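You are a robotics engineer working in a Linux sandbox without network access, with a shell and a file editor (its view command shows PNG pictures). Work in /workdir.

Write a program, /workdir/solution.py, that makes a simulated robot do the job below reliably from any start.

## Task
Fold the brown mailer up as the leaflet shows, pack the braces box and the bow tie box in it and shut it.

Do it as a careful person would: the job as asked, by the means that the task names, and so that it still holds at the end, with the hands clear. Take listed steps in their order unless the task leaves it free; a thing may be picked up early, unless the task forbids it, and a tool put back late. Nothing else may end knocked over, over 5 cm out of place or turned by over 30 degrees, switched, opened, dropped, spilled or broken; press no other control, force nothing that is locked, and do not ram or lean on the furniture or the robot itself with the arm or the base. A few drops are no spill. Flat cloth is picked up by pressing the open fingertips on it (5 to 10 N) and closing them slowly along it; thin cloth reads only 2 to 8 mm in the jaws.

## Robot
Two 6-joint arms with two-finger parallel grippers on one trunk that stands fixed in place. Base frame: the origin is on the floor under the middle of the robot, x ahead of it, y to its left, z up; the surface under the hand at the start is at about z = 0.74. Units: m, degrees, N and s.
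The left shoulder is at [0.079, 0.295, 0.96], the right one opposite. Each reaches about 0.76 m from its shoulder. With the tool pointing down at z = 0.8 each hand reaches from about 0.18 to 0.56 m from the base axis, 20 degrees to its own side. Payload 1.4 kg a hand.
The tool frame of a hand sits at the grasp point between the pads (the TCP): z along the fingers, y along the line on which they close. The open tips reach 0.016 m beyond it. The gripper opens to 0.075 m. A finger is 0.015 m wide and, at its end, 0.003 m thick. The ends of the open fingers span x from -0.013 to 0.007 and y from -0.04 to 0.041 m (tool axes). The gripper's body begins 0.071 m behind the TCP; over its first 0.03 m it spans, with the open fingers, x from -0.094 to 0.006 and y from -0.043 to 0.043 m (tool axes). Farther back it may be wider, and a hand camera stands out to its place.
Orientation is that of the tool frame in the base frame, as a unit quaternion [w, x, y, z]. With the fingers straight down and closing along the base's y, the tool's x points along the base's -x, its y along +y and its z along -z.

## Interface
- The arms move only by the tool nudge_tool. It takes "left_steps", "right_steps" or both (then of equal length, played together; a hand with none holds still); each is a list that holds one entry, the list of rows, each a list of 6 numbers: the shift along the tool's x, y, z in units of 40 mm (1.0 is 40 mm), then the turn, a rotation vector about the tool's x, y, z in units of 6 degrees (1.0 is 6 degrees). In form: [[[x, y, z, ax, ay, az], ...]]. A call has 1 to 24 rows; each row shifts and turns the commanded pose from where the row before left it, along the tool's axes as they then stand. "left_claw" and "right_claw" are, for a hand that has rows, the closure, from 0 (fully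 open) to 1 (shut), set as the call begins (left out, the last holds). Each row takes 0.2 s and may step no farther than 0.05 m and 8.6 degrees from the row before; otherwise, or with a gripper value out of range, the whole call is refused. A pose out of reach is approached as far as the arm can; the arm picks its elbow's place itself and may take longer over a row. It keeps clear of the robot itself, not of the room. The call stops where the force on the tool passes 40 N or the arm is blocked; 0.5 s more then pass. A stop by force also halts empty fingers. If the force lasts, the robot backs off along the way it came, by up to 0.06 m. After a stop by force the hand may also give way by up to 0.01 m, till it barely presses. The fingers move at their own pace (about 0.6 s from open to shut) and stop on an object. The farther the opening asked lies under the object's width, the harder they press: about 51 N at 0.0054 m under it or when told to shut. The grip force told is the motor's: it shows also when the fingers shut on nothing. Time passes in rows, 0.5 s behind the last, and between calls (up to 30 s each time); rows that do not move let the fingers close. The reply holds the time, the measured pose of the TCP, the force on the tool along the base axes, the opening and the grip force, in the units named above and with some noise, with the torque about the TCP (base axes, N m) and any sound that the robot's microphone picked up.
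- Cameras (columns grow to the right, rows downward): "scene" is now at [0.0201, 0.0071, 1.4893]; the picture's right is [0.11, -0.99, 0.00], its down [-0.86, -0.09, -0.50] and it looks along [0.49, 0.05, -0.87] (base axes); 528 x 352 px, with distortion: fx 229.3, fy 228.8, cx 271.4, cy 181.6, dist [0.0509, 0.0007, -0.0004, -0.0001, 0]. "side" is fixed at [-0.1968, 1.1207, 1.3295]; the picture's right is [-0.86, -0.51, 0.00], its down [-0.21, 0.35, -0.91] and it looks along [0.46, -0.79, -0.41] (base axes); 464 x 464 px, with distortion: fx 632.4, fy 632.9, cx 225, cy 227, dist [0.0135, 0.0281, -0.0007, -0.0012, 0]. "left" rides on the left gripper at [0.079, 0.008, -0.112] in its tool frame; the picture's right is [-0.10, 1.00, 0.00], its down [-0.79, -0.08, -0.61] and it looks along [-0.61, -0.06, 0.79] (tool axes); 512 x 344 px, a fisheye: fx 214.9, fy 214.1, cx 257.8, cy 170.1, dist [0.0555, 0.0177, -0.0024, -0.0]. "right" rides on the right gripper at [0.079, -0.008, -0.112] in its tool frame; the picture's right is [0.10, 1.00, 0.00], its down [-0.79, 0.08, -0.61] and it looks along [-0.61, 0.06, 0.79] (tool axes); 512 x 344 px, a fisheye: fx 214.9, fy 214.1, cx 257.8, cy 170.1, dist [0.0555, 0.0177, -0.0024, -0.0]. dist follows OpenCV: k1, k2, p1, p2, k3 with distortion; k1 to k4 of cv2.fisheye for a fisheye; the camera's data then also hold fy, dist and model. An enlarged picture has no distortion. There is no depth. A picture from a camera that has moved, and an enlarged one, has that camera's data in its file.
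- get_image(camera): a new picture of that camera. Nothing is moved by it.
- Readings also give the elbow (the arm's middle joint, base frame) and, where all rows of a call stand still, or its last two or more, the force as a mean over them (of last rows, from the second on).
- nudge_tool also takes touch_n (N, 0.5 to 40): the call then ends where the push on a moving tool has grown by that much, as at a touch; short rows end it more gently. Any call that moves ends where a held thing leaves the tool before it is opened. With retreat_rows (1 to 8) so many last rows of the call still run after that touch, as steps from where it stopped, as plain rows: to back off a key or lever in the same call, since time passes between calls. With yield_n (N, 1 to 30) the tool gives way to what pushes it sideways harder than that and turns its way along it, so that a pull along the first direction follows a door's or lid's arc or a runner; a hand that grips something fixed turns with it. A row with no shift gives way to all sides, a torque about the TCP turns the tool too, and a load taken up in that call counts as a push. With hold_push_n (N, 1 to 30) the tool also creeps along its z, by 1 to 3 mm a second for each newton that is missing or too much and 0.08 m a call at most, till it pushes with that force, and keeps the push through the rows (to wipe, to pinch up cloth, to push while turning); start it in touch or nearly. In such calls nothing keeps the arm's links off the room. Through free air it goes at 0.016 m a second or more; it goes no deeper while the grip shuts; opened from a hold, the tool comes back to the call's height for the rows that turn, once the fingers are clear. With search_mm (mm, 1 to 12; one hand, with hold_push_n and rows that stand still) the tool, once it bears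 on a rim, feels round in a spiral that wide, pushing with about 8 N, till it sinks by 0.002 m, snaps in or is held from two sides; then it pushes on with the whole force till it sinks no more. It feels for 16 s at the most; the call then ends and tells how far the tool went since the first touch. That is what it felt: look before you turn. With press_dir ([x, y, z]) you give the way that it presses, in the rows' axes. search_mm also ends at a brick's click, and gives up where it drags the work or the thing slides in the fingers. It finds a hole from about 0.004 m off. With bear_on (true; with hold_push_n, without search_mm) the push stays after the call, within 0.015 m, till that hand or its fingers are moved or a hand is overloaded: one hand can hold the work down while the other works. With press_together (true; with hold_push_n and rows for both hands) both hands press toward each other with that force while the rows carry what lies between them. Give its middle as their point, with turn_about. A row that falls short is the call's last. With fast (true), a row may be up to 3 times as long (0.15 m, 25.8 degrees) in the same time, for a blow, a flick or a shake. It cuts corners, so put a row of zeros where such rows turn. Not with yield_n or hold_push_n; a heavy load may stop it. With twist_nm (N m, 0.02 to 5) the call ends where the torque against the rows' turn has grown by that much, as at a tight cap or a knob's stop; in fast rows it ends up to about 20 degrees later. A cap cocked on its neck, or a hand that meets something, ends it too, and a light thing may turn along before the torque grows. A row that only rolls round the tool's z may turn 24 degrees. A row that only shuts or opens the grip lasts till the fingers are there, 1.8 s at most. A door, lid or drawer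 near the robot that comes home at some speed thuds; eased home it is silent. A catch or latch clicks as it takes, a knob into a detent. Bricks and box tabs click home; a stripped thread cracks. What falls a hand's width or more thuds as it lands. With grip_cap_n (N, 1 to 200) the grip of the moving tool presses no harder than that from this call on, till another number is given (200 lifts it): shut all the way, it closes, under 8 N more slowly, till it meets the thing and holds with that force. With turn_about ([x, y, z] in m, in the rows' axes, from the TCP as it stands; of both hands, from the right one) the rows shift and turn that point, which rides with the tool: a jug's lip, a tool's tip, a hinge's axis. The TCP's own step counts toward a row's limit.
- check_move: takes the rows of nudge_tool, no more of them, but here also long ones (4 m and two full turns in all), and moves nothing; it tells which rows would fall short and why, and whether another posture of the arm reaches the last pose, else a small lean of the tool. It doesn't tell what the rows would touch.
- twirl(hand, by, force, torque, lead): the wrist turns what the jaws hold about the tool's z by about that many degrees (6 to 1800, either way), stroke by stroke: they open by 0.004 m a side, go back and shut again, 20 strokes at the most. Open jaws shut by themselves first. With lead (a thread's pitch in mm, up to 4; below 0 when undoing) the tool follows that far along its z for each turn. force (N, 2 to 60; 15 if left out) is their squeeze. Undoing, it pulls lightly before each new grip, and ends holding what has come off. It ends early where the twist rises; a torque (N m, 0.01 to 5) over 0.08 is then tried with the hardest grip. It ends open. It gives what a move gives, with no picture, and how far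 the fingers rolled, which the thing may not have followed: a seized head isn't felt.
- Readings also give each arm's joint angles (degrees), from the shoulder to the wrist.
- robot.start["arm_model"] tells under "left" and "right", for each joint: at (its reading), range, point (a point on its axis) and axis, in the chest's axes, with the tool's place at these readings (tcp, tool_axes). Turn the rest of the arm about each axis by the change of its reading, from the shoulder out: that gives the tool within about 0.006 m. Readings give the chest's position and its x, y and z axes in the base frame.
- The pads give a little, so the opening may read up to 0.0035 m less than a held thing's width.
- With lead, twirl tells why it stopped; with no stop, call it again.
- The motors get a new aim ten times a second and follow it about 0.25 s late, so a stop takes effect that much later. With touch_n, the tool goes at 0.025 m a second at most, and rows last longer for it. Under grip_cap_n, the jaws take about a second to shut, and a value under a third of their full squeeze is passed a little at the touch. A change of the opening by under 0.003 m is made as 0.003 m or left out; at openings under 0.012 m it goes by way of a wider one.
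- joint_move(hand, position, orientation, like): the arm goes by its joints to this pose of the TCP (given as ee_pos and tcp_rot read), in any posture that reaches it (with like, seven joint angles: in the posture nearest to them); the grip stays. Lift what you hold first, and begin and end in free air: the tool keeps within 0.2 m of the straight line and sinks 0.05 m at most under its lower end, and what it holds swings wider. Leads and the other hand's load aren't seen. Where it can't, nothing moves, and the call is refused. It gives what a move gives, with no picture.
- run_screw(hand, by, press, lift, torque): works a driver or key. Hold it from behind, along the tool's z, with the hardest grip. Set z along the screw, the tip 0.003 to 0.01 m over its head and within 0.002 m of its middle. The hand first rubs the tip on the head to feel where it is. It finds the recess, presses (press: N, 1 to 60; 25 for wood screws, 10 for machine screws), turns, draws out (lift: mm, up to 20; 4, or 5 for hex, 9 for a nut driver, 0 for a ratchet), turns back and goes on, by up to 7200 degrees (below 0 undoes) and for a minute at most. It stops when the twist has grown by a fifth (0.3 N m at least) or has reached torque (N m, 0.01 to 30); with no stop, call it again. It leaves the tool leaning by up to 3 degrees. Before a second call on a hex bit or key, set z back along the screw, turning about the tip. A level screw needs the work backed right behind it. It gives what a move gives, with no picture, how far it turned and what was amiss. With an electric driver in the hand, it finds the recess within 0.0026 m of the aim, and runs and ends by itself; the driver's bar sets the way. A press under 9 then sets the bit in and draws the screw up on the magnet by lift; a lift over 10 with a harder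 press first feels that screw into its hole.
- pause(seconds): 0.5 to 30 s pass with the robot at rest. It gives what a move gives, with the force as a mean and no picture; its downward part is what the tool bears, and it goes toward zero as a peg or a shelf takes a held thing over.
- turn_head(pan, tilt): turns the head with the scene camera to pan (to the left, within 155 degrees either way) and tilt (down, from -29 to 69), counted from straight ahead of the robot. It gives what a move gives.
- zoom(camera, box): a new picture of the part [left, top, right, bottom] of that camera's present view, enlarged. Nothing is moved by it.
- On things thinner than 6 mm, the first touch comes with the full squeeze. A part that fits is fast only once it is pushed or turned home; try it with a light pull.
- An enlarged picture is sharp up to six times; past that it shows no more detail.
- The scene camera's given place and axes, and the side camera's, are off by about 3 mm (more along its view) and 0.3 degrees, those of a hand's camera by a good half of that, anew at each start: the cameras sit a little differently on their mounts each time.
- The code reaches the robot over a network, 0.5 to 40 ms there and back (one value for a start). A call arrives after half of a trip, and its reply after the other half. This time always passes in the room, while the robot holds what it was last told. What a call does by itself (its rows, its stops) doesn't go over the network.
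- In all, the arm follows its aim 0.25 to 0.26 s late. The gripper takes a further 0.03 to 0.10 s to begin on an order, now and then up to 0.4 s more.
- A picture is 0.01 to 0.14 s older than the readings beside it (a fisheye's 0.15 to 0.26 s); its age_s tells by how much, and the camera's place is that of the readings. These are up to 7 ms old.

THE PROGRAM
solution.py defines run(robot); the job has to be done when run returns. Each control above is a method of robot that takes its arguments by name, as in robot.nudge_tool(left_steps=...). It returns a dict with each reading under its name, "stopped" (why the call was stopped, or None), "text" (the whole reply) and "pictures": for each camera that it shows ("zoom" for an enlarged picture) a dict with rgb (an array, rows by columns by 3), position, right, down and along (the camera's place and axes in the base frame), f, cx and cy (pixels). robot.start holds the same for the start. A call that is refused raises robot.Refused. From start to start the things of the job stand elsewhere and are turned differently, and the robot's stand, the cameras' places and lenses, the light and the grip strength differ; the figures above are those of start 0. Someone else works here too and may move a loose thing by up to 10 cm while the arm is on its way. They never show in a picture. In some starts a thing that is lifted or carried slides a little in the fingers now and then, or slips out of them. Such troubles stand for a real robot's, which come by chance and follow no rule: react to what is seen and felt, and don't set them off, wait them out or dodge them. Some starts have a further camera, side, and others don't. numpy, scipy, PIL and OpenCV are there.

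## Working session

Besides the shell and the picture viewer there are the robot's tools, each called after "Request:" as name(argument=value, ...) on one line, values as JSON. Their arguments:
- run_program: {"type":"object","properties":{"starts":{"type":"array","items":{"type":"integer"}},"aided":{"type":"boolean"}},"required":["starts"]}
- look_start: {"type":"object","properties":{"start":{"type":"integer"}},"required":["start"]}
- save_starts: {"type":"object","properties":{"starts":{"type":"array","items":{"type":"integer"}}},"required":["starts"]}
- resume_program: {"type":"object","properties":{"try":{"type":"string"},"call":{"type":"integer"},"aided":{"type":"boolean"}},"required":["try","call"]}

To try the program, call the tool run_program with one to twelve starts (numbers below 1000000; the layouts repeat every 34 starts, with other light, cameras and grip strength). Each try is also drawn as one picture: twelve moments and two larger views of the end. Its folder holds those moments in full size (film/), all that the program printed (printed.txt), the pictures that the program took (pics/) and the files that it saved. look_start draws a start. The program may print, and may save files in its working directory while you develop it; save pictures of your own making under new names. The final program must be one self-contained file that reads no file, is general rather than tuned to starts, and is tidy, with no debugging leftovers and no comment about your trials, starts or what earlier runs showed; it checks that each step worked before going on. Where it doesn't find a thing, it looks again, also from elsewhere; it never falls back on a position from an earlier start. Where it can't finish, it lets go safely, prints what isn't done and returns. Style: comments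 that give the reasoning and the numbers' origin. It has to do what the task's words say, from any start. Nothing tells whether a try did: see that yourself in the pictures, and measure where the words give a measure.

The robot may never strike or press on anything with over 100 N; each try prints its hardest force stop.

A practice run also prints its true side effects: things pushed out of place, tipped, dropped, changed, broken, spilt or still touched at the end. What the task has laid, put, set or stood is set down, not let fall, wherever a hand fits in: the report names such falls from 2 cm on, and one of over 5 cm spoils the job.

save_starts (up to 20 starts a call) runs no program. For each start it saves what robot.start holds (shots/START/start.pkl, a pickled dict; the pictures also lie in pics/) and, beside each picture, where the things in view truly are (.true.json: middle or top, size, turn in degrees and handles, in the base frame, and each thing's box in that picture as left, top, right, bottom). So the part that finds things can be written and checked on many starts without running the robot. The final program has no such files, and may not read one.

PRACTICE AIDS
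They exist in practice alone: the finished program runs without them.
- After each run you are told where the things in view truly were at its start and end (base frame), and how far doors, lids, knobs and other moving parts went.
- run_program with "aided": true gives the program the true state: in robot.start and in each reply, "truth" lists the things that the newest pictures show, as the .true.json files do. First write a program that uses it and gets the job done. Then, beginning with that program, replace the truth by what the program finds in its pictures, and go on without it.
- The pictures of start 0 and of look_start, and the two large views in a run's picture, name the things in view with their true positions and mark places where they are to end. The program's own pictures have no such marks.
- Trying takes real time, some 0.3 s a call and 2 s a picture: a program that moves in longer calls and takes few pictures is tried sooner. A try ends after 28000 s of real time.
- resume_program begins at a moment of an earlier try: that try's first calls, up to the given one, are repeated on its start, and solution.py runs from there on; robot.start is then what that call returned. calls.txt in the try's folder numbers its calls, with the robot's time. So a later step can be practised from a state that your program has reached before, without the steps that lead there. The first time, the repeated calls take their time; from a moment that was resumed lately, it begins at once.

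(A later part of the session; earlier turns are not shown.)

```bash
cd /workdir; d=$(ls -d runs/* | tail -1); cat $d/printed.txt | cut -c1-900; cat $d/calls.txt | cut -c1-200 | head -8; ls $d/pics | wc -l
```

```text
/workdir/runs/004_start2 True
time: 1.0
left_ee_pos: [0.2972, 0.3986, 0.9517]
left_tcp_rot: [-0.003, -0.003, 1.0, 0.003]
left_ft_force: [-0.3, -0.9, -0.1]
left_mean force: [-0.06, -0.19, -0.33]
left_moment: [0.03, -0.04, 0.03]
left_finger_gap: 0.075
left_finger_force: 0.1
left_joint angles: [-19.1, 6.2, 0.0, 104.6, 69.4, 90.4, -18.8]
left_elbow: [0.1061, 0.3162, 1.2217]
right_ee_pos: [0.2538, -0.5936, 0.9537]
right_tcp_rot: [0.0, 0.003, 1.0, -0.004]
right_ft_force: [-0.2, -0.4, 0.6]
right_mean force: [-0.01, -0.03, -0.03]
right_moment: [-0.02, -0.02, 0.0]
right_finger_gap: 0.075
right_finger_force: 0.0
right_joint angles: [-50.9, 23.3, 0.0, 82.4, 73.9, 90.3, -50.5]
right_elbow: [0.139, -0.3969, 1.2021]
left joints allow a turn about the tool's z of: [100.0, -140.0]
chest position: [-0.0002, 0.0001, 0.9599]
chest axes: [[1.0, 0.0, 0.0], [0.0, 1.0, 0.0], [0.0, 0.0, 1.0]]
head pan, tilt: [-8.1, 58.9] [] 0.28729987144470215 ['brown mailer', 'braces box', 'brown mailer inside', 'bow tie box', 'brown mailer right inner wall', 'brown mailer right front ear', 'brown mailer right wall top', 'brown mailer left inner wall', 'brown mailer right outer wall']
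time: 3.1
left_ee_pos: [0.2981, 0.0777, 0.9513]
left_tcp_rot: [-0.003, -0.001, 1.0, -0.001]
left_ft_force: [-2.4, 2.0, -1.5]
left_moment: [-0.02, 0.02, -0.01]
left_finger_gap: 0.075
left_finger_force: 0.0
left_joint angles: [38.1, 19.5, 0.0, 88.2, 72.5, 89.7, 38.2]
left_elbow: [0.1449, 0.233, 1.2089]
right_ee_pos: [0.2543, -0.2725, 0.9505]
right_tcp_rot: [0.0, 0.001, 1.0, -0.001]
right_ft_force: [-2.2, -0.2, -0.4]
right_moment: [0.02, -0.01, 0.05]
right_finger_gap: 0.075
right_finger_force: 0.1
right_joint angles: [6.6, -6.6, 0.0, 117.6, 69.1, 90.1, 6.8]
right_elbow: [0.0498, -0.3009, 1.2221]
left joints allow a turn about the tool's z of: [160.0, -80.0]
right joints allow a turn about the tool's z of: [120.0, -130.0]
chest position: [-0.0002, 0.0001, 0.9599]
chest axes: [[1.0, 0.0, 0.0], [0.0, 1.0, 0.0], [0.0, 0.0, 1.0]]
head pan, tilt: [-8.1, 58.9] [] 0.6338679790496826
[0.2983, 0.0773, 0.9514] [-0.002, -0.001, 1.0, -0.002] 4.0 0.2629668712615967
[0.2983, 0.0773, 0.9514] [-0.002, -0.001, 1.0, -0.002] 4.9 0.2791166305541992
[0.2984, 0.0772, 0.9514] [-0.002, -0.001, 1.0, -0.002] 5.8 0.2784745693206787
[0.2977, 0.0772, 0.9504] [-0.004, 0.0, 1.0, -0.001] [1.0, 0.1, 0.1] 6.5 0.4522569179534912
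[0.2973, 0.078, 0.9473] [-0.005, -0.001, 1.0, 0.001] [0.1, 0.3, 0.1] 7.2 0.2254958152770996
[0.2969, 0.0783, 0.945] [-0.005, -0.001, 1.0, 0.001] [0.3, -0.1, 0.2] 7.9 0.23649883270263672
[0.2969, 0.0778, 0.9433] [-0.005, -0.001, 1.0, 0.0] [0.4, -0.3, 1.0] 8.7 0.24292230606079102
[0.2974, 0.0781, 0.9412] [-0.005, -0.002, 1.0, 0.001] [0.4, 0.1, 1.4] 9.4 0.24047303199768066
[0.2972, 0.0784, 0.9389] [-0.006, -0.002, 1.0, 0.001] [0.2, -0.5, -0.6] 10.1 0.2274174690246582
[0.2955, 0.0786, 0.938] [-0.007, -0.001, 1.0, 0.002] [2.2, -1.5, 0.2] 10.8 0.23465323448181152
[0.2932, 0.0787, 0.9376] [-0.007, -0.001, 1.0, 0.002] [2.3, -2.4, -0.2] 11.5 0.2567617893218994
[0.2916, 0.0786, 0.9376] [-0.007, -0.001, 1.0, 0.003] [1.0, -0.7, 0.0] 12.2 0.4061579704284668
[0.289, 0.0785, 0.937] [-0.007, 0.0, 1.0, 0.003] [2.4, -1.4, -0.7] 12.9 0.27337002754211426
[0.2871, 0.0781, 0.9377] [-0.006, 0.0, 1.0, 0.002] [1.6, -1.9, 0.7] 13.6 0.27753114700317383
[0.2852, 0.0782, 0.9373] [-0.007, 0.0, 1.0, 0.002] [2.8, -1.5, 0.0] 14.3 0.26718854904174805
[0.2851, 0.0794, 0.937] [-0.007, -0.002, 1.0, 0.002] [2.0, -2.2, 1.8] 15.1 0.2519502639770508
[0.2852, 0.0812, 0.9376] [-0.006, -0.003, 1.0, 0.002] [1.6, -2.0, -0.1] 15.8 0.24348020553588867
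[0.2851, 0.0834, 0.9374] [-0.007, -0.003, 1.0, 0.002] [1.7, -2.5, 0.5] 16.5 0.2253284454345703
[0.2847, 0.0854, 0.9372] [-0.007, -0.003, 1.0, 0.002] [1.6, -1.9, 1.5] 17.2 0.23704743385314941
[0.2857, 0.0872, 0.9376] [-0.006, -0.004, 1.0, 0.002] [2.8, -2.2, 1.0] 17.9 0.4301612377166748
[0.2858, 0.0896, 0.9376] [-0.006, -0.004, 1.0, 0.002] [2.2, -1.7, -0.2] 18.6 0.24320578575134277
{'stopped': None, 'text': 'left hand would fall short: row 2 (row 2: joint 4 at its end (1 is at the shoulder); short by 0.198 m and 0.0 degrees; no clear posture reaches the last pose from here)', 'left hand would fall short': 'row 2 (row 2: joint 4 at its end (1 is at the shoulder); short by 0.198 m and 0.0 degrees; no clear posture reaches the last pose from here)', 'truth': [{'name': 'brown mailer', 'centre': [0.448, -0.141, 0.741], 'size': [0.186, 0.113, 0.003], 'yaw': -82.0, 'tilt': 0, 'foot_top_z': [0.74, 0.743]}, {'name': 'braces box', 'centre': [0.497, -0.549, 0.749], 'size': [0.12, 0.052, 0.018], 'yaw': -20.0, 'tilt': 0, 'foot_top_z': [0.74, 0.758]}, {'name': 'brown mailer inside', 'top': [0.452, -0.141, 0.743], 'size': [0.142, 0.086], 'yaw': -82.0}, {'name': 'bow tie box', 'centre': [0.565, 0.263, 0.749], 'size': [0.11, 0.055, 0.018], 'yaw': -151.0, 'tilt': 0, 'foot_top_z': [0
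taken 0.44020581245422363 ['brown mailer', 'braces box', 'brown mailer inside', 'bow tie box', 'brown mailer left inner wall', 'brown mailer left front ear', 'brown mailer right front ear', 'brown mailer left wall top', 'brown mailer front wall', 'brown mailer left outer wall', 'brown mailer right outer wall', 'brown mailer right wall top', 'brown mailer right inner wall', 'brown mailer left back ear', 'brown mailer right back ear', 'brown mailer back wall']
time: 19.6
left_ee_pos: [0.2858, 0.0897, 0.9376]
left_tcp_rot: [-0.007, -0.004, 1.0, 0.002]
left_ft_force: [2.7, -1.8, -0.1]
left_mean force: [1.75, -1.73, 0.16]
left_moment: [0.01, 0.03, 0.02]
left_finger_gap: 0.075
left_finger_force: 0.1
left_joint angles: [37.8, 16.6, 0.0, 95.3, 68.8, 89.7, 38.3]
left_elbow: [0.135, 0.2421, 1.2129]
right_ee_pos: [0.2546, -0.2723, 0.9507]
right_tcp_rot: [0.0, 0.001, 1.0, -0.001]
right_ft_force: [-0.7, 0.3, -0.2]
right_mean force: [-0.62, -0.06, -0.04]
right_moment: [0.01, 0.0, 0.03]
right_finger_gap: 0.075
right_finger_force: 0.1
right_joint angles: [6.7, -6.6, 0.0, 117.5, 69.1, 90.1, 6.8]
right_elbow: [0.0498, -0.3009, 1.2221]
chest position: [-0.0002, 0.0001, 0.9599]
chest axes: [[1.0, 0.0, 0.0], [0.0, 1.0, 0.0], [0.0, 0.0, 1.0]]
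head pan, tilt: [-8.1, 58.9] ['brown mailer', 'braces box', 'brown mailer inside', 'bow tie box', 'brown mailer left inner wall', 'brown mailer left front ear', 'brown mailer right front ear', 'brown mailer left wall top', 'brown mailer front wall', 'brown mailer left outer wall', 'brown mailer right outer wall', 'brown mailer right wall top', 'brown mailer right inner wall', 'brown mailer left back ear', 'brown mailer right back ear', 'brown mailer back wall']
time: 20.7
left_ee_pos: [0.2858, 0.0897, 0.9376]
left_tcp_rot: [-0.007, -0.004, 1.0, 0.002]
left_ft_force: [1.6, -1.9, 0.5]
left_moment: [0.0, 0.03, 0.03]
left_finger_gap: 0.075
left_finger_force: 0.0
left_joint angles: [37.8, 16.6, 0.0, 95.3, 68.8, 89.7, 38.3]
left_elbow: [0.135, 0.2421, 1.2129]
right_ee_pos: [0.2546, -0.2723, 0.9507]
right_tcp_rot: [0.0, 0.001, 1.0, -0.001]
right_ft_force: [0.3, -1.2, -0.6]
right_moment: [0.04, 0.01, 0.0]
right_finger_gap: 0.075
right_finger_force: 0.0
right_joint angles: [6.7, -6.6, 0.0, 117.5, 69.1, 90.1, 6.8]
right_elbow: [0.0498, -0.3009, 1.2221]
chest position: [-0.0002, 0.0001, 0.9599]
chest axes: [[1.0, 0.0, 0.0], [0.0, 1.0, 0.0], [0.0, 0.0, 1.0]]
head pan, tilt: [0.1, 59.9] []
1 1.0 s nudge_tool
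2 3.1 s nudge_tool
3 4.0 s nudge_tool
4 4.9 s nudge_tool
5 5.8 s nudge_tool
6 6.5 s nudge_tool
7 7.2 s nudge_tool
8 7.9 s nudge_tool
10
```

```bash
mkdir -p /workdir/dev; cd /workdir/dev; cat > base.py <<'EOF'
import numpy as np, cv2, time, json, pickle
from scipy.spatial.transform import Rotation as Rot
np.set_printoptions(precision=4, suppress=True, linewidth=200)
def q2R(q): return Rot.from_quat([q[1],q[2],q[3],q[0]]).as_matrix()
def R2q(R):
    x,y,z,w=Rot.from_matrix(R).as_quat(); return [float(w),float(x),float(y),float(z)]
def rv(v): return Rot.from_rotvec(np.asarray(v,float)).as_matrix()
def logR(R): return Rot.from_matrix(R).as_rotvec()
def Rx(a): return rv([np.radians(a),0,0])
def Ry(a): return rv([0,np.radians(a),0])
def Rz(a): return rv([0,0,np.radians(a)])
def unit(v): v=np.asarray(v,float); return v/np.linalg.norm(v)
DOWN=np.diag([-1.,1,-1])
def project(cam,P):
    P=np.atleast_2d(np.asarray(P,float))-cam['position']
    x,y,z=P@cam['right'],P@cam['down'],P@cam['along']
    d=cam.get('dist'); m=cam.get('model')
    if m=='fisheye':
        r=np.hypot(x,y)+1e-12; t=np.arctan2(r,z); t2=t*t
        k=t*(1+t2*(d[0]+t2*(d[1]+t2*(d[2]+t2*d[3]))))/r; u,v=x*k,y*k
    else:
        u,v=x/z,y/z
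        if d is not None:
            r2=u*u+v*v; k=1+r2*(d[0]+r2*(d[1]+r2*d[4]))
            u,v=u*k+2*d[2]*u*v+d[3]*(r2+2*u*u), v*k+d[2]*(r2+2*v*v)+2*d[3]*u*v
    return np.c_[cam['cx']+cam['f']*u,cam['cy']+cam.get('fy',cam['f'])*v]
def rays(cam,uv):
    uv=np.atleast_2d(np.asarray(uv,float))
    u=(uv[:,0]-cam['cx'])/cam['f']; v=(uv[:,1]-cam['cy'])/cam.get('fy',cam['f'])
    d=cam.get('dist'); m=cam.get('model')
    if m=='fisheye':
        td=np.hypot(u,v)+1e-12; t=td.copy()
        for _ in range(10):
            t2=t*t; t=td/(1+t2*(d[0]+t2*(d[1]+t2*(d[2]+t2*d[3]))))
        x,y,z=u/td*np.sin(t),v/td*np.sin(t),np.cos(t)
    else:
        x,y=u.copy(),v.copy()
        if d is not None:
            for _ in range(10):
                r2=x*x+y*y; k=1+r2*(d[0]+r2*(d[1]+r2*d[4]))
                x,y=(u-2*d[2]*x*y-d[3]*(r2+2*x*x))/k,(v-d[2]*(r2+2*y*y)-2*d[3]*x*y)/k
        z=np.ones_like(x)
    D=np.outer(x,cam['right'])+np.outer(y,cam['down'])+np.outer(z,cam['along'])
    return D/np.linalg.norm(D,axis=1)[:,None]
def loadcam(png):
    c=json.load(open(png[:-4]+'.json'))
    c={k:(np.array(v) if isinstance(v,list) else v) for k,v in c.items()}
    c['rgb']=cv2.imread(png)[:,:,::-1].copy(); return c
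class Kin:
    J=[0,1,3,4,5,6]
    def __init__(s,m,chest=(0,0,0.96)):
        s.at=np.array(m['at'])[s.J]; s.rng=np.array(m['range'])[s.J]
        s.pt=np.array(m['point'])[s.J]+chest; s.ax=np.array([unit(m['axis'][j]) for j in s.J])
        s.p0=np.array(m['tcp'])+chest; U,_,V=np.linalg.svd(np.array(m['tool_axes']).T); s.R0=U@V
        s.K=[np.array([[0,-a[2],a[1]],[a[2],0,-a[0]],[-a[1],a[0],0]]) for a in s.ax]; s.K2=[k@k for k in s.K]
    def fk(s,q,full=False):
        R=np.eye(3); t=np.zeros(3); A=[];P=[]
        for i in range(6):
            A.append(R@s.ax[i]); P.append(R@s.pt[i]+t)
            a=np.radians(q[i]-s.at[i]); R=R@(np.eye(3)+np.sin(a)*s.K[i]+(1-np.cos(a))*s.K2[i]); t=P[-1]-R@s.pt[i]
        p=R@s.p0+t
        return (p,R@s.R0,np.array(A),np.array(P)) if full else (p,R@s.R0)
    def ik(s,p,R,q,it=40):
        q=np.array(q,float)
        for _ in range(it):
            pp,RR,A,P=s.fk(q,True)
            e=np.r_[p-pp,0.15*cv2.Rodrigues(R@RR.T)[0].ravel()]
            if np.linalg.norm(e)<2e-5: break
            Jm=np.vstack([np.cross(A,pp-P).T,0.15*A.T])
            dq=np.degrees(np.linalg.solve(Jm.T@Jm+1e-5*np.eye(6),Jm.T@e)); dq*=min(1,25/np.abs(dq).max())
            q=np.clip(q+dq,s.rng[:,0],s.rng[:,1])
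        return q,np.linalg.norm(e)
class Bot:
    def __init__(s,robot,log='log.txt'):
        s.r=robot; s.last=robot.start; s.f=open(log,'w'); s.n=0
        s.cmd={h:s.pose(h) for h in ('left','right')}
        s.T={}
    def log(s,*a): print(*a,file=s.f,flush=True)
    def pose(s,h): return np.array(s.last[h+'_ee_pos']),q2R(s.last[h+'_tcp_rot'])
    def q(s,h): return np.array(s.last[h+'_joint angles'])[Kin.J]
    def call(s,name,**k):
        s.n+=1; r=getattr(s.r,name)(**k)
        if 'left_ee_pos' in r: s.last=r
        for t in r.get('truth',[]): s.T[t['name'].replace('brown mailer ','')]=t
        s.seen=[t['name'].replace('brown mailer ','') for t in r.get('truth',[])]
        return r
    def go(s,left=None,right=None,step=0.03,turn=7,claw={},**kw):
        """left/right: list of (p,R) waypoints, same length if both"""
        W={h:(w if isinstance(w,list) else [w]) for h,w in (('left',left),('right',right)) if w is not None}
        n=max(len(w) for w in W.values()); seq={h:[] for h in W}; cur=dict(s.cmd)
        for i in range(n):
            tg={h:w[min(i,len(w)-1)] for h,w in W.items()}
            k=max(1,*[int(np.ceil(max(np.linalg.norm(tg[h][0]-cur[h][0])/step,np.degrees(np.linalg.norm(logR(cur[h][1].T@tg[h][1])))/turn)-1e-6)) for h in W])
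            for h in W:
                d=logR(cur[h][1].T@tg[h][1])
                seq[h]+=[(cur[h][0]+(tg[h][0]-cur[h][0])*j/k,cur[h][1]@rv(d*j/k)) for j in range(1,k+1)]
                cur[h]=(np.array(tg[h][0],float),tg[h][1])
        N=len(next(iter(seq.values())))
        for a in range(0,N,24):
            k=dict(kw)
            for h in W:
                rows=[];p,R=s.cmd[h]
                for p2,R2 in seq[h][a:a+24]:
                    rows.append([float(x) for x in np.r_[R.T@(p2-p)/0.04,np.degrees(logR(R.T@R2))/6]]); p,R=p2,R2
                k[h+'_steps']=[rows]; s.cmd[h]=(p,R)
                if h in claw: k[h+'_claw']=claw[h]
            r=s.call('nudge_tool',**k)
            ex=[l for l in r['text'].split('\n') if not any(l.startswith(x) for x in ('time','left_','right_','chest','head','left joints','right joints'))]
            if ex or r['stopped']: s.log('   >>',s.n,r['stopped'],ex)
            if r['stopped']:
                for h in W: s.cmd[h]=s.pose(h)
                break
        return r
    def rep(s,h,tag=''):
        p,R=s.pose(h); s.log(s.n,tag,h,'p',p*1000,'err',((p-s.cmd[h][0])*1000).round(1),np.degrees(logR(R@s.cmd[h][1].T)).round(1),'F',s.last[h+'_ft_force'],'gap',s.last[h+'_finger_gap'],'q',s.q(h))
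    def pic(s,cam,name=None):
        p=s.call('get_image',camera=cam)['pictures'][cam]
        if name: s.save(name,p)
        return p
    def save(s,name,p):
        cv2.imwrite(name+'.png',p['rgb'][:,:,::-1]); d={k:(v.tolist() if hasattr(v,'tolist') else v) for k,v in p.items() if k!='rgb'}
        d['read']={k:v for k,v in s.last.items() if k.startswith(('left_','right_'))}; d['truth']={k:s.T[k] for k in s.seen}
        json.dump(d,open(name+'.json','w'))
    def zoomat(s,cam,P,rad,name=None):
        if not hasattr(s,'cams'): s.cams={}
        if cam not in s.cams or cam in('left','right'): s.cams[cam]=s.pic(cam)
        c=s.cams[cam]; u,v=project(c,P)[0]; r=rad*c['f']/np.linalg.norm(P-c['position']); H,W=c['rgb'].shape[:2]
        w=r*W/H
        p=s.call('zoom',camera=cam,box=[float(max(0,u-w)),float(max(0,v-r)),float(min(W,u+w)),float(min(H,v+r))])['pictures']['zoom']
        if name: s.save(name,p)
        return p
    def angles(s,tag=''):
        ab=lambda n:''.join(w[0] for w in n.split()) if n not in('lid',) else n
        m=s.T.get('brown mailer',{})
        s.log(s.n,'ANG',tag,m.get('centre'),m.get('yaw'),'tilt',m.get('tilt'),' '.join(f"{ab(n)}={s.T[n]['now']:.0f}" for n in sorted(s.seen) if 'now' in s.T[n]))
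EOF
cat > mont.py <<'EOF'
import sys,glob,cv2,numpy as np,os
# usage: mont.py out cols scale pattern...   (patterns relative to newest run unless they hold a /)
out,cols,sc=sys.argv[1],int(sys.argv[2]),float(sys.argv[3])
run=sorted(glob.glob('/workdir/runs/*'),key=lambda d:int(os.path.basename(d).split('_')[0]))[-1]
fs=[]
for p in sys.argv[4:]: fs+=sorted(glob.glob(p if p.startswith(('/','runs')) else run+'/'+p))
ims=[]
for f in fs:
    im=cv2.imread(f); W,H=int(528*sc),int(354*sc); k=min(W/im.shape[1],H/im.shape[0]); im=cv2.resize(im,None,fx=k,fy=k,interpolation=cv2.INTER_CUBIC if k>1 else cv2.INTER_AREA)
    if os.environ.get('G'): im=(255*(im/255.)**float(os.environ['G'])).astype(np.uint8)
    c=np.zeros((H,W,3),np.uint8); c[:im.shape[0],:im.shape[1]]=im[:H,:W]
    cv2.putText(c,(os.path.basename(os.path.dirname(f))+' ' if os.environ.get('D') else '')+os.path.basename(f)[:-4],(4,14),0,0.45,(0,255,255),1); ims.append(c)
while len(ims)%cols: ims.append(np.zeros_like(ims[0]))
cv2.imwrite('/workdir/v/'+out+'.png',np.vstack([np.hstack(ims[i:i+cols]) for i in range(0,len(ims),cols)])); print(run,len(fs))
EOF
cat > /workdir/solution.py <<'EOF'
import sys; sys.path.insert(0,'/workdir/dev')
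from base import *
def run(robot):
    b=Bot(robot)
    b.call('turn_head',pan=-10,tilt=60)
    c=b.pic('scene'); 
    for i,P in enumerate([(0.40,-0.06),(0.42,-0.24),(0.55,-0.04),(0.57,-0.2),(0.68,-0.11),(0.42,0.04),(0.47,-0.32)]):
        b.zoomat('scene',np.r_[P,0.743],0.085,f'blank{i}')
    P=np.array([0.33,0.10,0.98]); look=unit(P-c['position'])
    # fingers across the line of sight
    z=unit(np.cross(look,[1,0,0])); z*=-np.sign(z[1]); x=-look; y=np.cross(z,x); R0=np.c_[x,y,z]
    K=Kin(robot.start['arm_model']['left'])
    i=0
    for roll in (0,45,90,-45,-90,135):
        R=R0@Rz(roll); best=min((K.ik(P,R,q) for q in (b.q('left'),[0,30,100,0,90,0],[-30,30,100,-40,150,0],[-30,30,100,40,30,0])),key=lambda x:x[1]); b.log(roll,best)
        if best[1]>1e-3: continue
        try:
            b.call('joint_move',hand='left',position=P.tolist(),orientation=R2q(R)); b.cmd['left']=(P,R)
        except robot.Refused as e: b.log('ref',e); continue
        for claw in (0,1):
            b.go(left=[(P,R)]*4,claw={'left':claw}); b.rep('left')
            b.zoomat('scene',P-R[:,2]*0.06,0.11,f'g{roll}_{claw}')
            b.zoomat('scene',P-R[:,2]*0.015,0.045,f'h{roll}_{claw}')
            if i<2: b.pic('left',f'own{claw}')
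            i+=1
EOF
```

```text
(no output)
```

Request:
run_program(starts=[2], aided=true)

```text
start 2: the program ran to its end; ended at 20 s after 40 calls; force stops 0; side effects: none; picture: runs/005_start2/film.png
truly, at the start (base frame, m): brown mailer middle [0.448, -0.141, 0.741], turned -82.0 degrees; braces box middle [0.497, -0.549, 0.749], turned -20.0 degrees; brown mailer inside top [0.452, -0.141, 0.743], turned -82.0 degrees; bow tie box middle [0.565, 0.263, 0.749], turned -151.0 degrees; brown mailer right inner wall middle [0.476, -0.33, 0.741], turned to 0.0 degrees (shut 90.0, open 0.0); brown mailer right front ear middle [0.38, -0.268, 0.741], turned to -0.0 degrees (shut 90.0, open 0.0); brown mailer right wall top middle [0.471, -0.298, 0.741], turned to 0.0 degrees (shut 90.0, open 0.0); brown mailer left inner wall middle [0.42, 0.048, 0.741], turned to 0.0 degrees (shut 90.0, open 0.0); brown mailer right outer wall middle [0.466, -0.264, 0.741], turned to -0.0 degrees (shut 90.0, open 0.0)
truly, at the end (base frame, m): brown mailer middle [0.448, -0.141, 0.741], turned -82.0 degrees; braces box middle [0.497, -0.549, 0.749], turned -20.0 degrees; brown mailer inside top [0.452, -0.141, 0.743], turned -82.0 degrees; bow tie box middle [0.565, 0.263, 0.749], turned -151.0 degrees; brown mailer left inner wall middle [0.42, 0.048, 0.741], turned to 0.0 degrees (shut 90.0, open 0.0); brown mailer left wall top middle [0.425, 0.015, 0.741], turned to 0.0 degrees (shut 90.0, open 0.0); brown mailer left front ear middle [0.347, -0.04, 0.741], turned to -0.0 degrees (shut 90.0, open 0.0); brown mailer left outer wall middle [0.43, -0.019, 0.741], turned to -0.0 degrees (shut 90.0, open 0.0); brown mailer left back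 ear middle [0.516, -0.015, 0.741], turned to 0.0 degrees (shut 90.0, open 0.0); brown mailer front wall middle [0.362, -0.154, 0.741], turned to 0.0 degrees (shut 90.0, open 0.0); brown mailer left lid wing middle [0.604, -0.013, 0.741], turned to 0.0 degrees (shut 90.0, open 0.0); brown mailer back wall middle [0.534, -0.129, 0.741], turned to -0.0 degrees (shut 90.0, open 0.0); brown mailer right inner wall middle [0.476, -0.33, 0.741], turned to 0.0 degrees (shut 90.0, open 0.0); brown mailer right front ear middle [0.38, -0.268, 0.741], turned to -0.0 degrees (shut 90.0, open 0.0); brown mailer right wall top middle [0.471, -0.298, 0.741], turned to 0.0 degrees (shut 90.0, open 0.0); brown mailer lid middle [0.619, -0.116, 0.741], turned to -0.0 degrees (shut 90.0, open 0.0)
truly, parts that move: brown mailer right inner wall turns from 90 (shut) to 0 (open) degrees: 0 at the start, 0 to 0 on the way, 0 at the end; brown mailer right front ear turns from 90 (shut) to 0 (open) degrees: -0 at the start, -0 to -0 on the way, -0 at the end; brown mailer right wall top turns from 90 (shut) to 0 (open) degrees: 0 at the start, 0 to 0 on the way, 0 at the end; brown mailer left inner wall turns from 90 (shut) to 0 (open) degrees: 0 at the start, 0 to 0 on the way, 0 at the end; brown mailer right outer wall turns from 90 (shut) to 0 (open) degrees: -0 at the start, -0 to -0 on the way, -0 at the end; brown mailer left wall top turns from 90 (shut) to 0 (open) degrees: 0 at the start, 0 to 0 on the way, 0 at the end; brown mailer left front ear turns from 90 (shut) to 0 (open) degrees: -0 at the start, -0 to -0 on the way, -0 at the end; brown mailer left outer wall turns from 90 (shut) to 0 (open) degrees: -0 at the start, -0 to -0 on the way, -0 at the end
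```

```bash
cd /workdir; d=$(ls -d runs/* | tail -1); cat $d/log.txt; G=0.55 python3 dev/mont.py m 4 0.9 'g*.png' 'h*.png' 'own*.png'
```

```text
0 (array([  5.7681,  12.765 , 133.8745,   8.7459,  13.6118,  84.4956]), np.float64(3.197797784160465e-08))
12  left p [331.   99.8 980. ] err [ 1.  -0.2  0. ] [ 0.4 -0.4  0. ] F [-0.5, -0.3, 1.3] gap 0.075 q [  5.8  12.8 133.4   9.6  13.9  83.7]
16  left p [330.9 100.1 978.9] err [ 0.9  0.1 -1.1] [ 0.2 -0.1  0.3] F [0.5, 0.5, 0.4] gap 0.0 q [  5.7  12.8 134.1   8.   13.9  85. ]
45 (array([  6.4464,  12.2628, 127.19  ,  13.445 ,  13.9089,  42.057 ]), np.float64(6.525323758657202e-09))
21  left p [330.2 100.3 979.9] err [ 0.2  0.3 -0.1] [0.  0.2 0.2] F [1.7, 0.6, -0.8] gap 0.0746 q [  6.4  12.2 127.4  13.1  13.9  42.5]
24  left p [330.4 100.6 979.8] err [ 0.4  0.6 -0.2] [0.  0.2 0.2] F [0.0, 0.4, -1.1] gap 0.0 q [  6.3  12.3 127.4  13.   13.9  42.5]
90 (array([  7.8532,   6.694 , 125.9634,  15.4237,  14.6043,   2.0267]), np.float64(4.033419866185116e-06))
28  left p [329.9  99.9 980.6] err [-0.1 -0.1  0.6] [-0.2  0.2 -0.1] F [-1.6, 0.2, -0.2] gap 0.075 q [  7.8   6.8 125.7  15.9  14.4   1.8]
31  left p [330.2 100.4 980.5] err [0.2 0.4 0.5] [-0.1  0.2 -0.1] F [0.6, 0.3, 0.0] gap 0.0 q [  7.7   6.8 125.8  15.9  14.4   1.8]
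-45 (array([  6.2157,   7.4126, 142.7425,   3.6717,  13.8011, 118.    ]), np.float64(0.035754478695914506))
-90 (array([   8.9918,   -8.5752,  153.3428,   -0.6285,   15.2155, -118.    ]), np.float64(0.15256072404758547))
135 (array([  9.4548,  -1.7087, 130.6898,  14.1804,  15.511 , -37.8795]), np.float64(2.4528017700359425e-06))
35  left p [330.1 100.5 979.7] err [ 0.1  0.5 -0.3] [-0.1  0.1  0.1] F [-1.1, -0.3, -1.3] gap 0.0746 q [  9.3  -1.6 130.7  14.3  15.4 -38. ]
38  left p [329.8 100.  979.6] err [-0.2  0.  -0.4] [-0.   0.3  0. ] F [-0.2, 1.0, 0.7] gap 0.0 q [  9.4  -1.7 130.8  14.   15.4 -37.6]
/workdir/runs/005_start2 18
```

View /workdir/v/m.png

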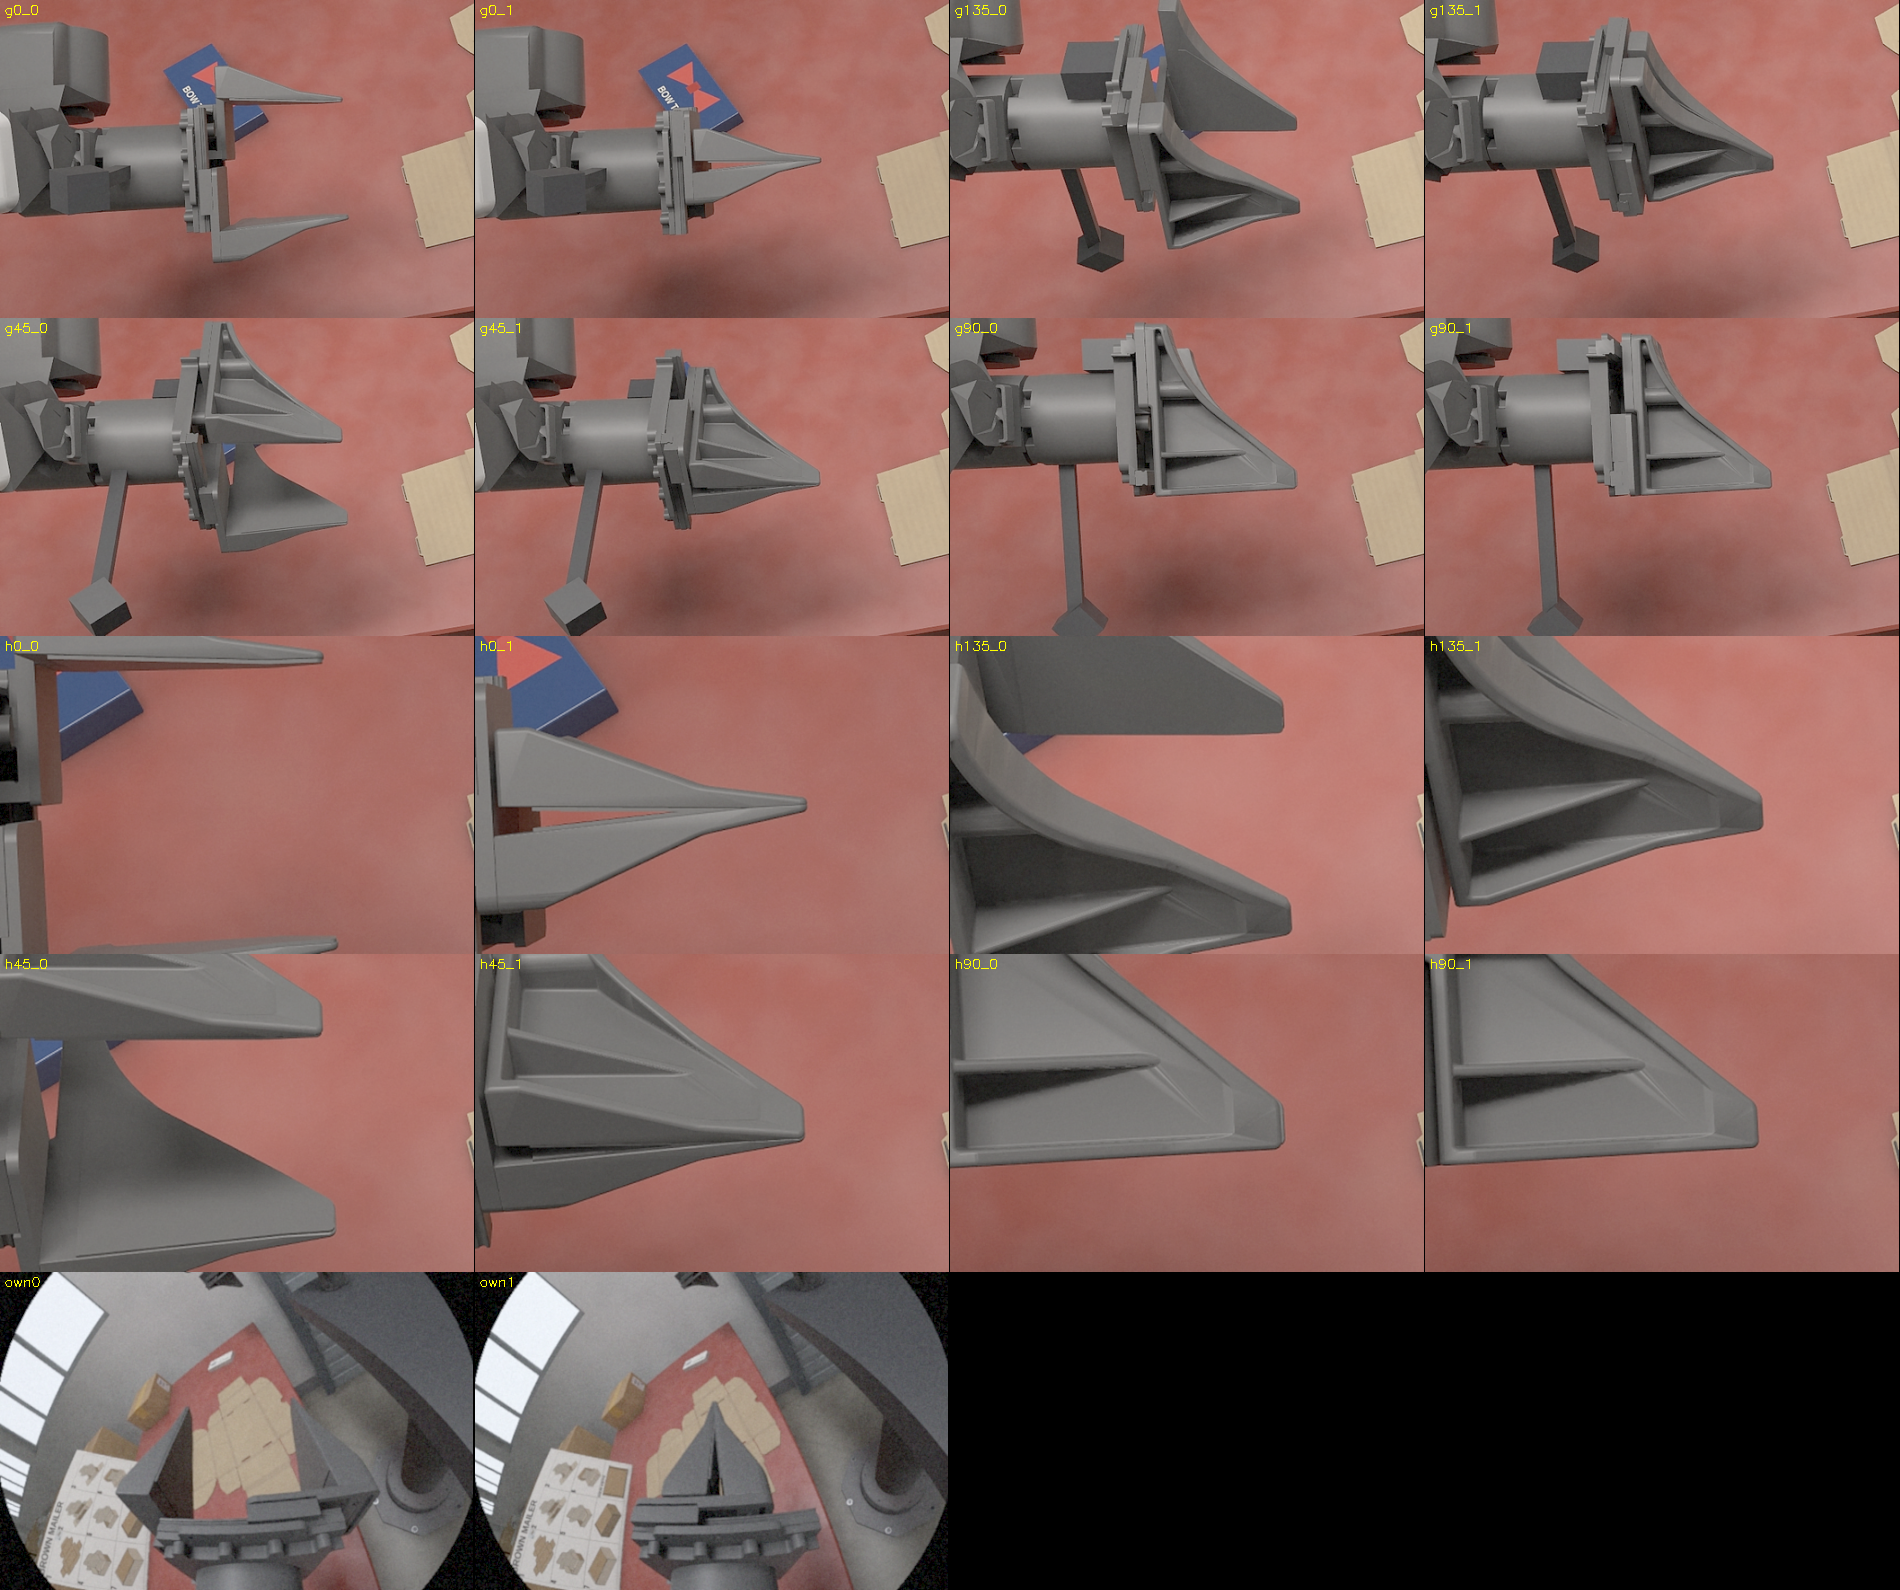

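```bash
cd /workdir/dev; cat > t1.py <<'EOF'
from base import *
run='/workdir/runs/005_start2/'
def rect(c,O,U,V,ur,vr,s):
    u=np.arange(*ur,1/s)/1000; v=np.arange(*vr,1/s)/1000
    uu,vv=np.meshgrid(u,v); P=O+uu.reshape(-1,1)*U+vv.reshape(-1,1)*V
    m=project(c,P).astype(np.float32).reshape(*uu.shape,2)
    return cv2.remap(c['rgb'][:,:,::-1].copy(),m,None,cv2.INTER_CUBIC)
def grid(im,ur,vr,s,st=10):
    im=(255*(im/255.)**0.6).astype(np.uint8); o=im.copy()
    for u in range(int(np.ceil(ur[0]/st))*st,ur[1],st):
        x=int((u-ur[0])*s); cv2.line(o,(x,0),(x,im.shape[0]),(255,255,0),1)
        if u%(2*st)==0: cv2.putText(im,str(u),(x+2,12),0,0.4,(0,255,255))
    for v in range(int(np.ceil(vr[0]/st))*st,vr[1],st):
        y=int((v-vr[0])*s); cv2.line(o,(0,y),(im.shape[1],y),(255,255,0),1)
        if v%(2*st)==0: cv2.putText(im,str(v),(2,y-2),0,0.4,(0,255,255))
    return cv2.addWeighted(im,0.75,o,0.25,0)
if __name__=='__main__':
    out=[]
    for n,ax,off in (('g90_1',0,0),('g0_1',1,0),('g0_0',1,0)):
        c=loadcam(run+n+'.png'); p=np.array(c['read']['left_ee_pos']); R=q2R(c['read']['left_tcp_rot'])
        vr=(-110,100) if ax==0 else (-80,80)
        out.append(grid(rect(c,p,R[:,2],R[:,ax],(-200,30),vr,3),(-200,30),vr,3))
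    c=loadcam(run+'h0_1.png'); p=np.array(c['read']['left_ee_pos']); R=q2R(c['read']['left_tcp_rot'])
    a=grid(rect(c,p,R[:,2],R[:,1],(-80,20),(-35,35),8),(-80,20),(-35,35),8,5)
    c=loadcam(run+'h90_1.png'); p=np.array(c['read']['left_ee_pos']); R=q2R(c['read']['left_tcp_rot'])
    b=grid(rect(c,p,R[:,2],R[:,0],(-80,20),(-50,20),8),(-80,20),(-50,20),8,5)
    L=np.vstack(out); Rr=np.vstack([a,b]); Rr=np.vstack([Rr,np.zeros((L.shape[0]-Rr.shape[0],Rr.shape[1],3),np.uint8)])
    cv2.imwrite('/workdir/v/m.png',np.hstack([L,Rr]))
EOF
python3 t1.py
```

```text
(no output)
```

View /workdir/v/m.png

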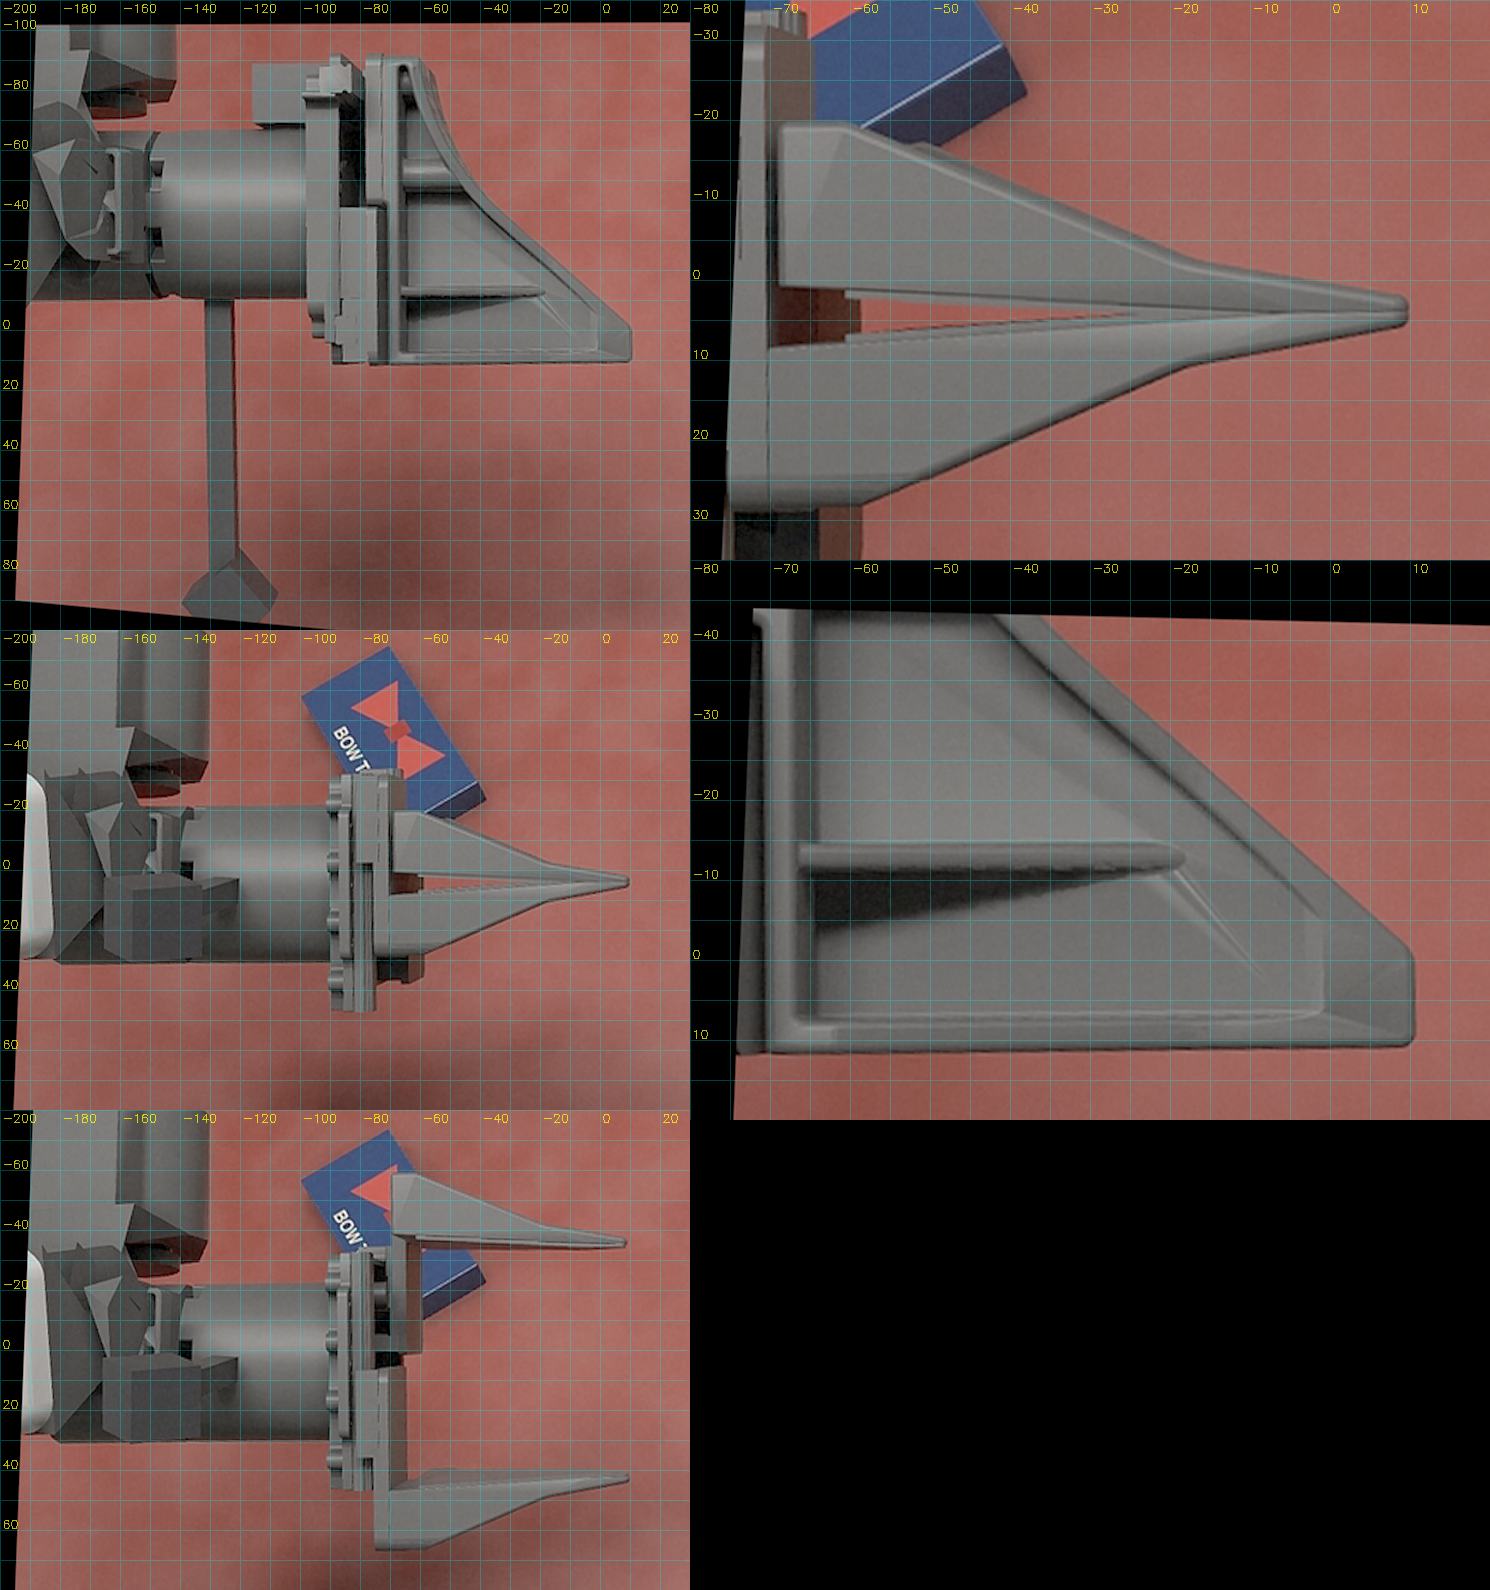

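```bash
cd /workdir/dev; cat > t2.py <<'EOF'
from t1 import *
R=Rz(-81.6); O=np.array([0.448,-0.141,0.743])
ur,vr,s=(-235,235),(-130,295),3.6
acc=0;w=0
for i in range(7):
    c=loadcam(run+f'blank{i}.png'); im=rect(c,O,R[:,0],R[:,1],ur,vr,s).astype(float)
    c['rgb']=np.full_like(c['rgb'],255); m=(rect(c,O,R[:,0],R[:,1],ur,vr,s)==255)*1.
    acc=acc+im*m; w=w+m
im=(acc/np.maximum(w,1e-6)).astype(np.uint8); cv2.imwrite('/workdir/v/blank.png',im)
cv2.imwrite('/workdir/v/m.png',grid(im,ur,vr,s))
EOF
python3 t2.py
```

```text
(no output)
```

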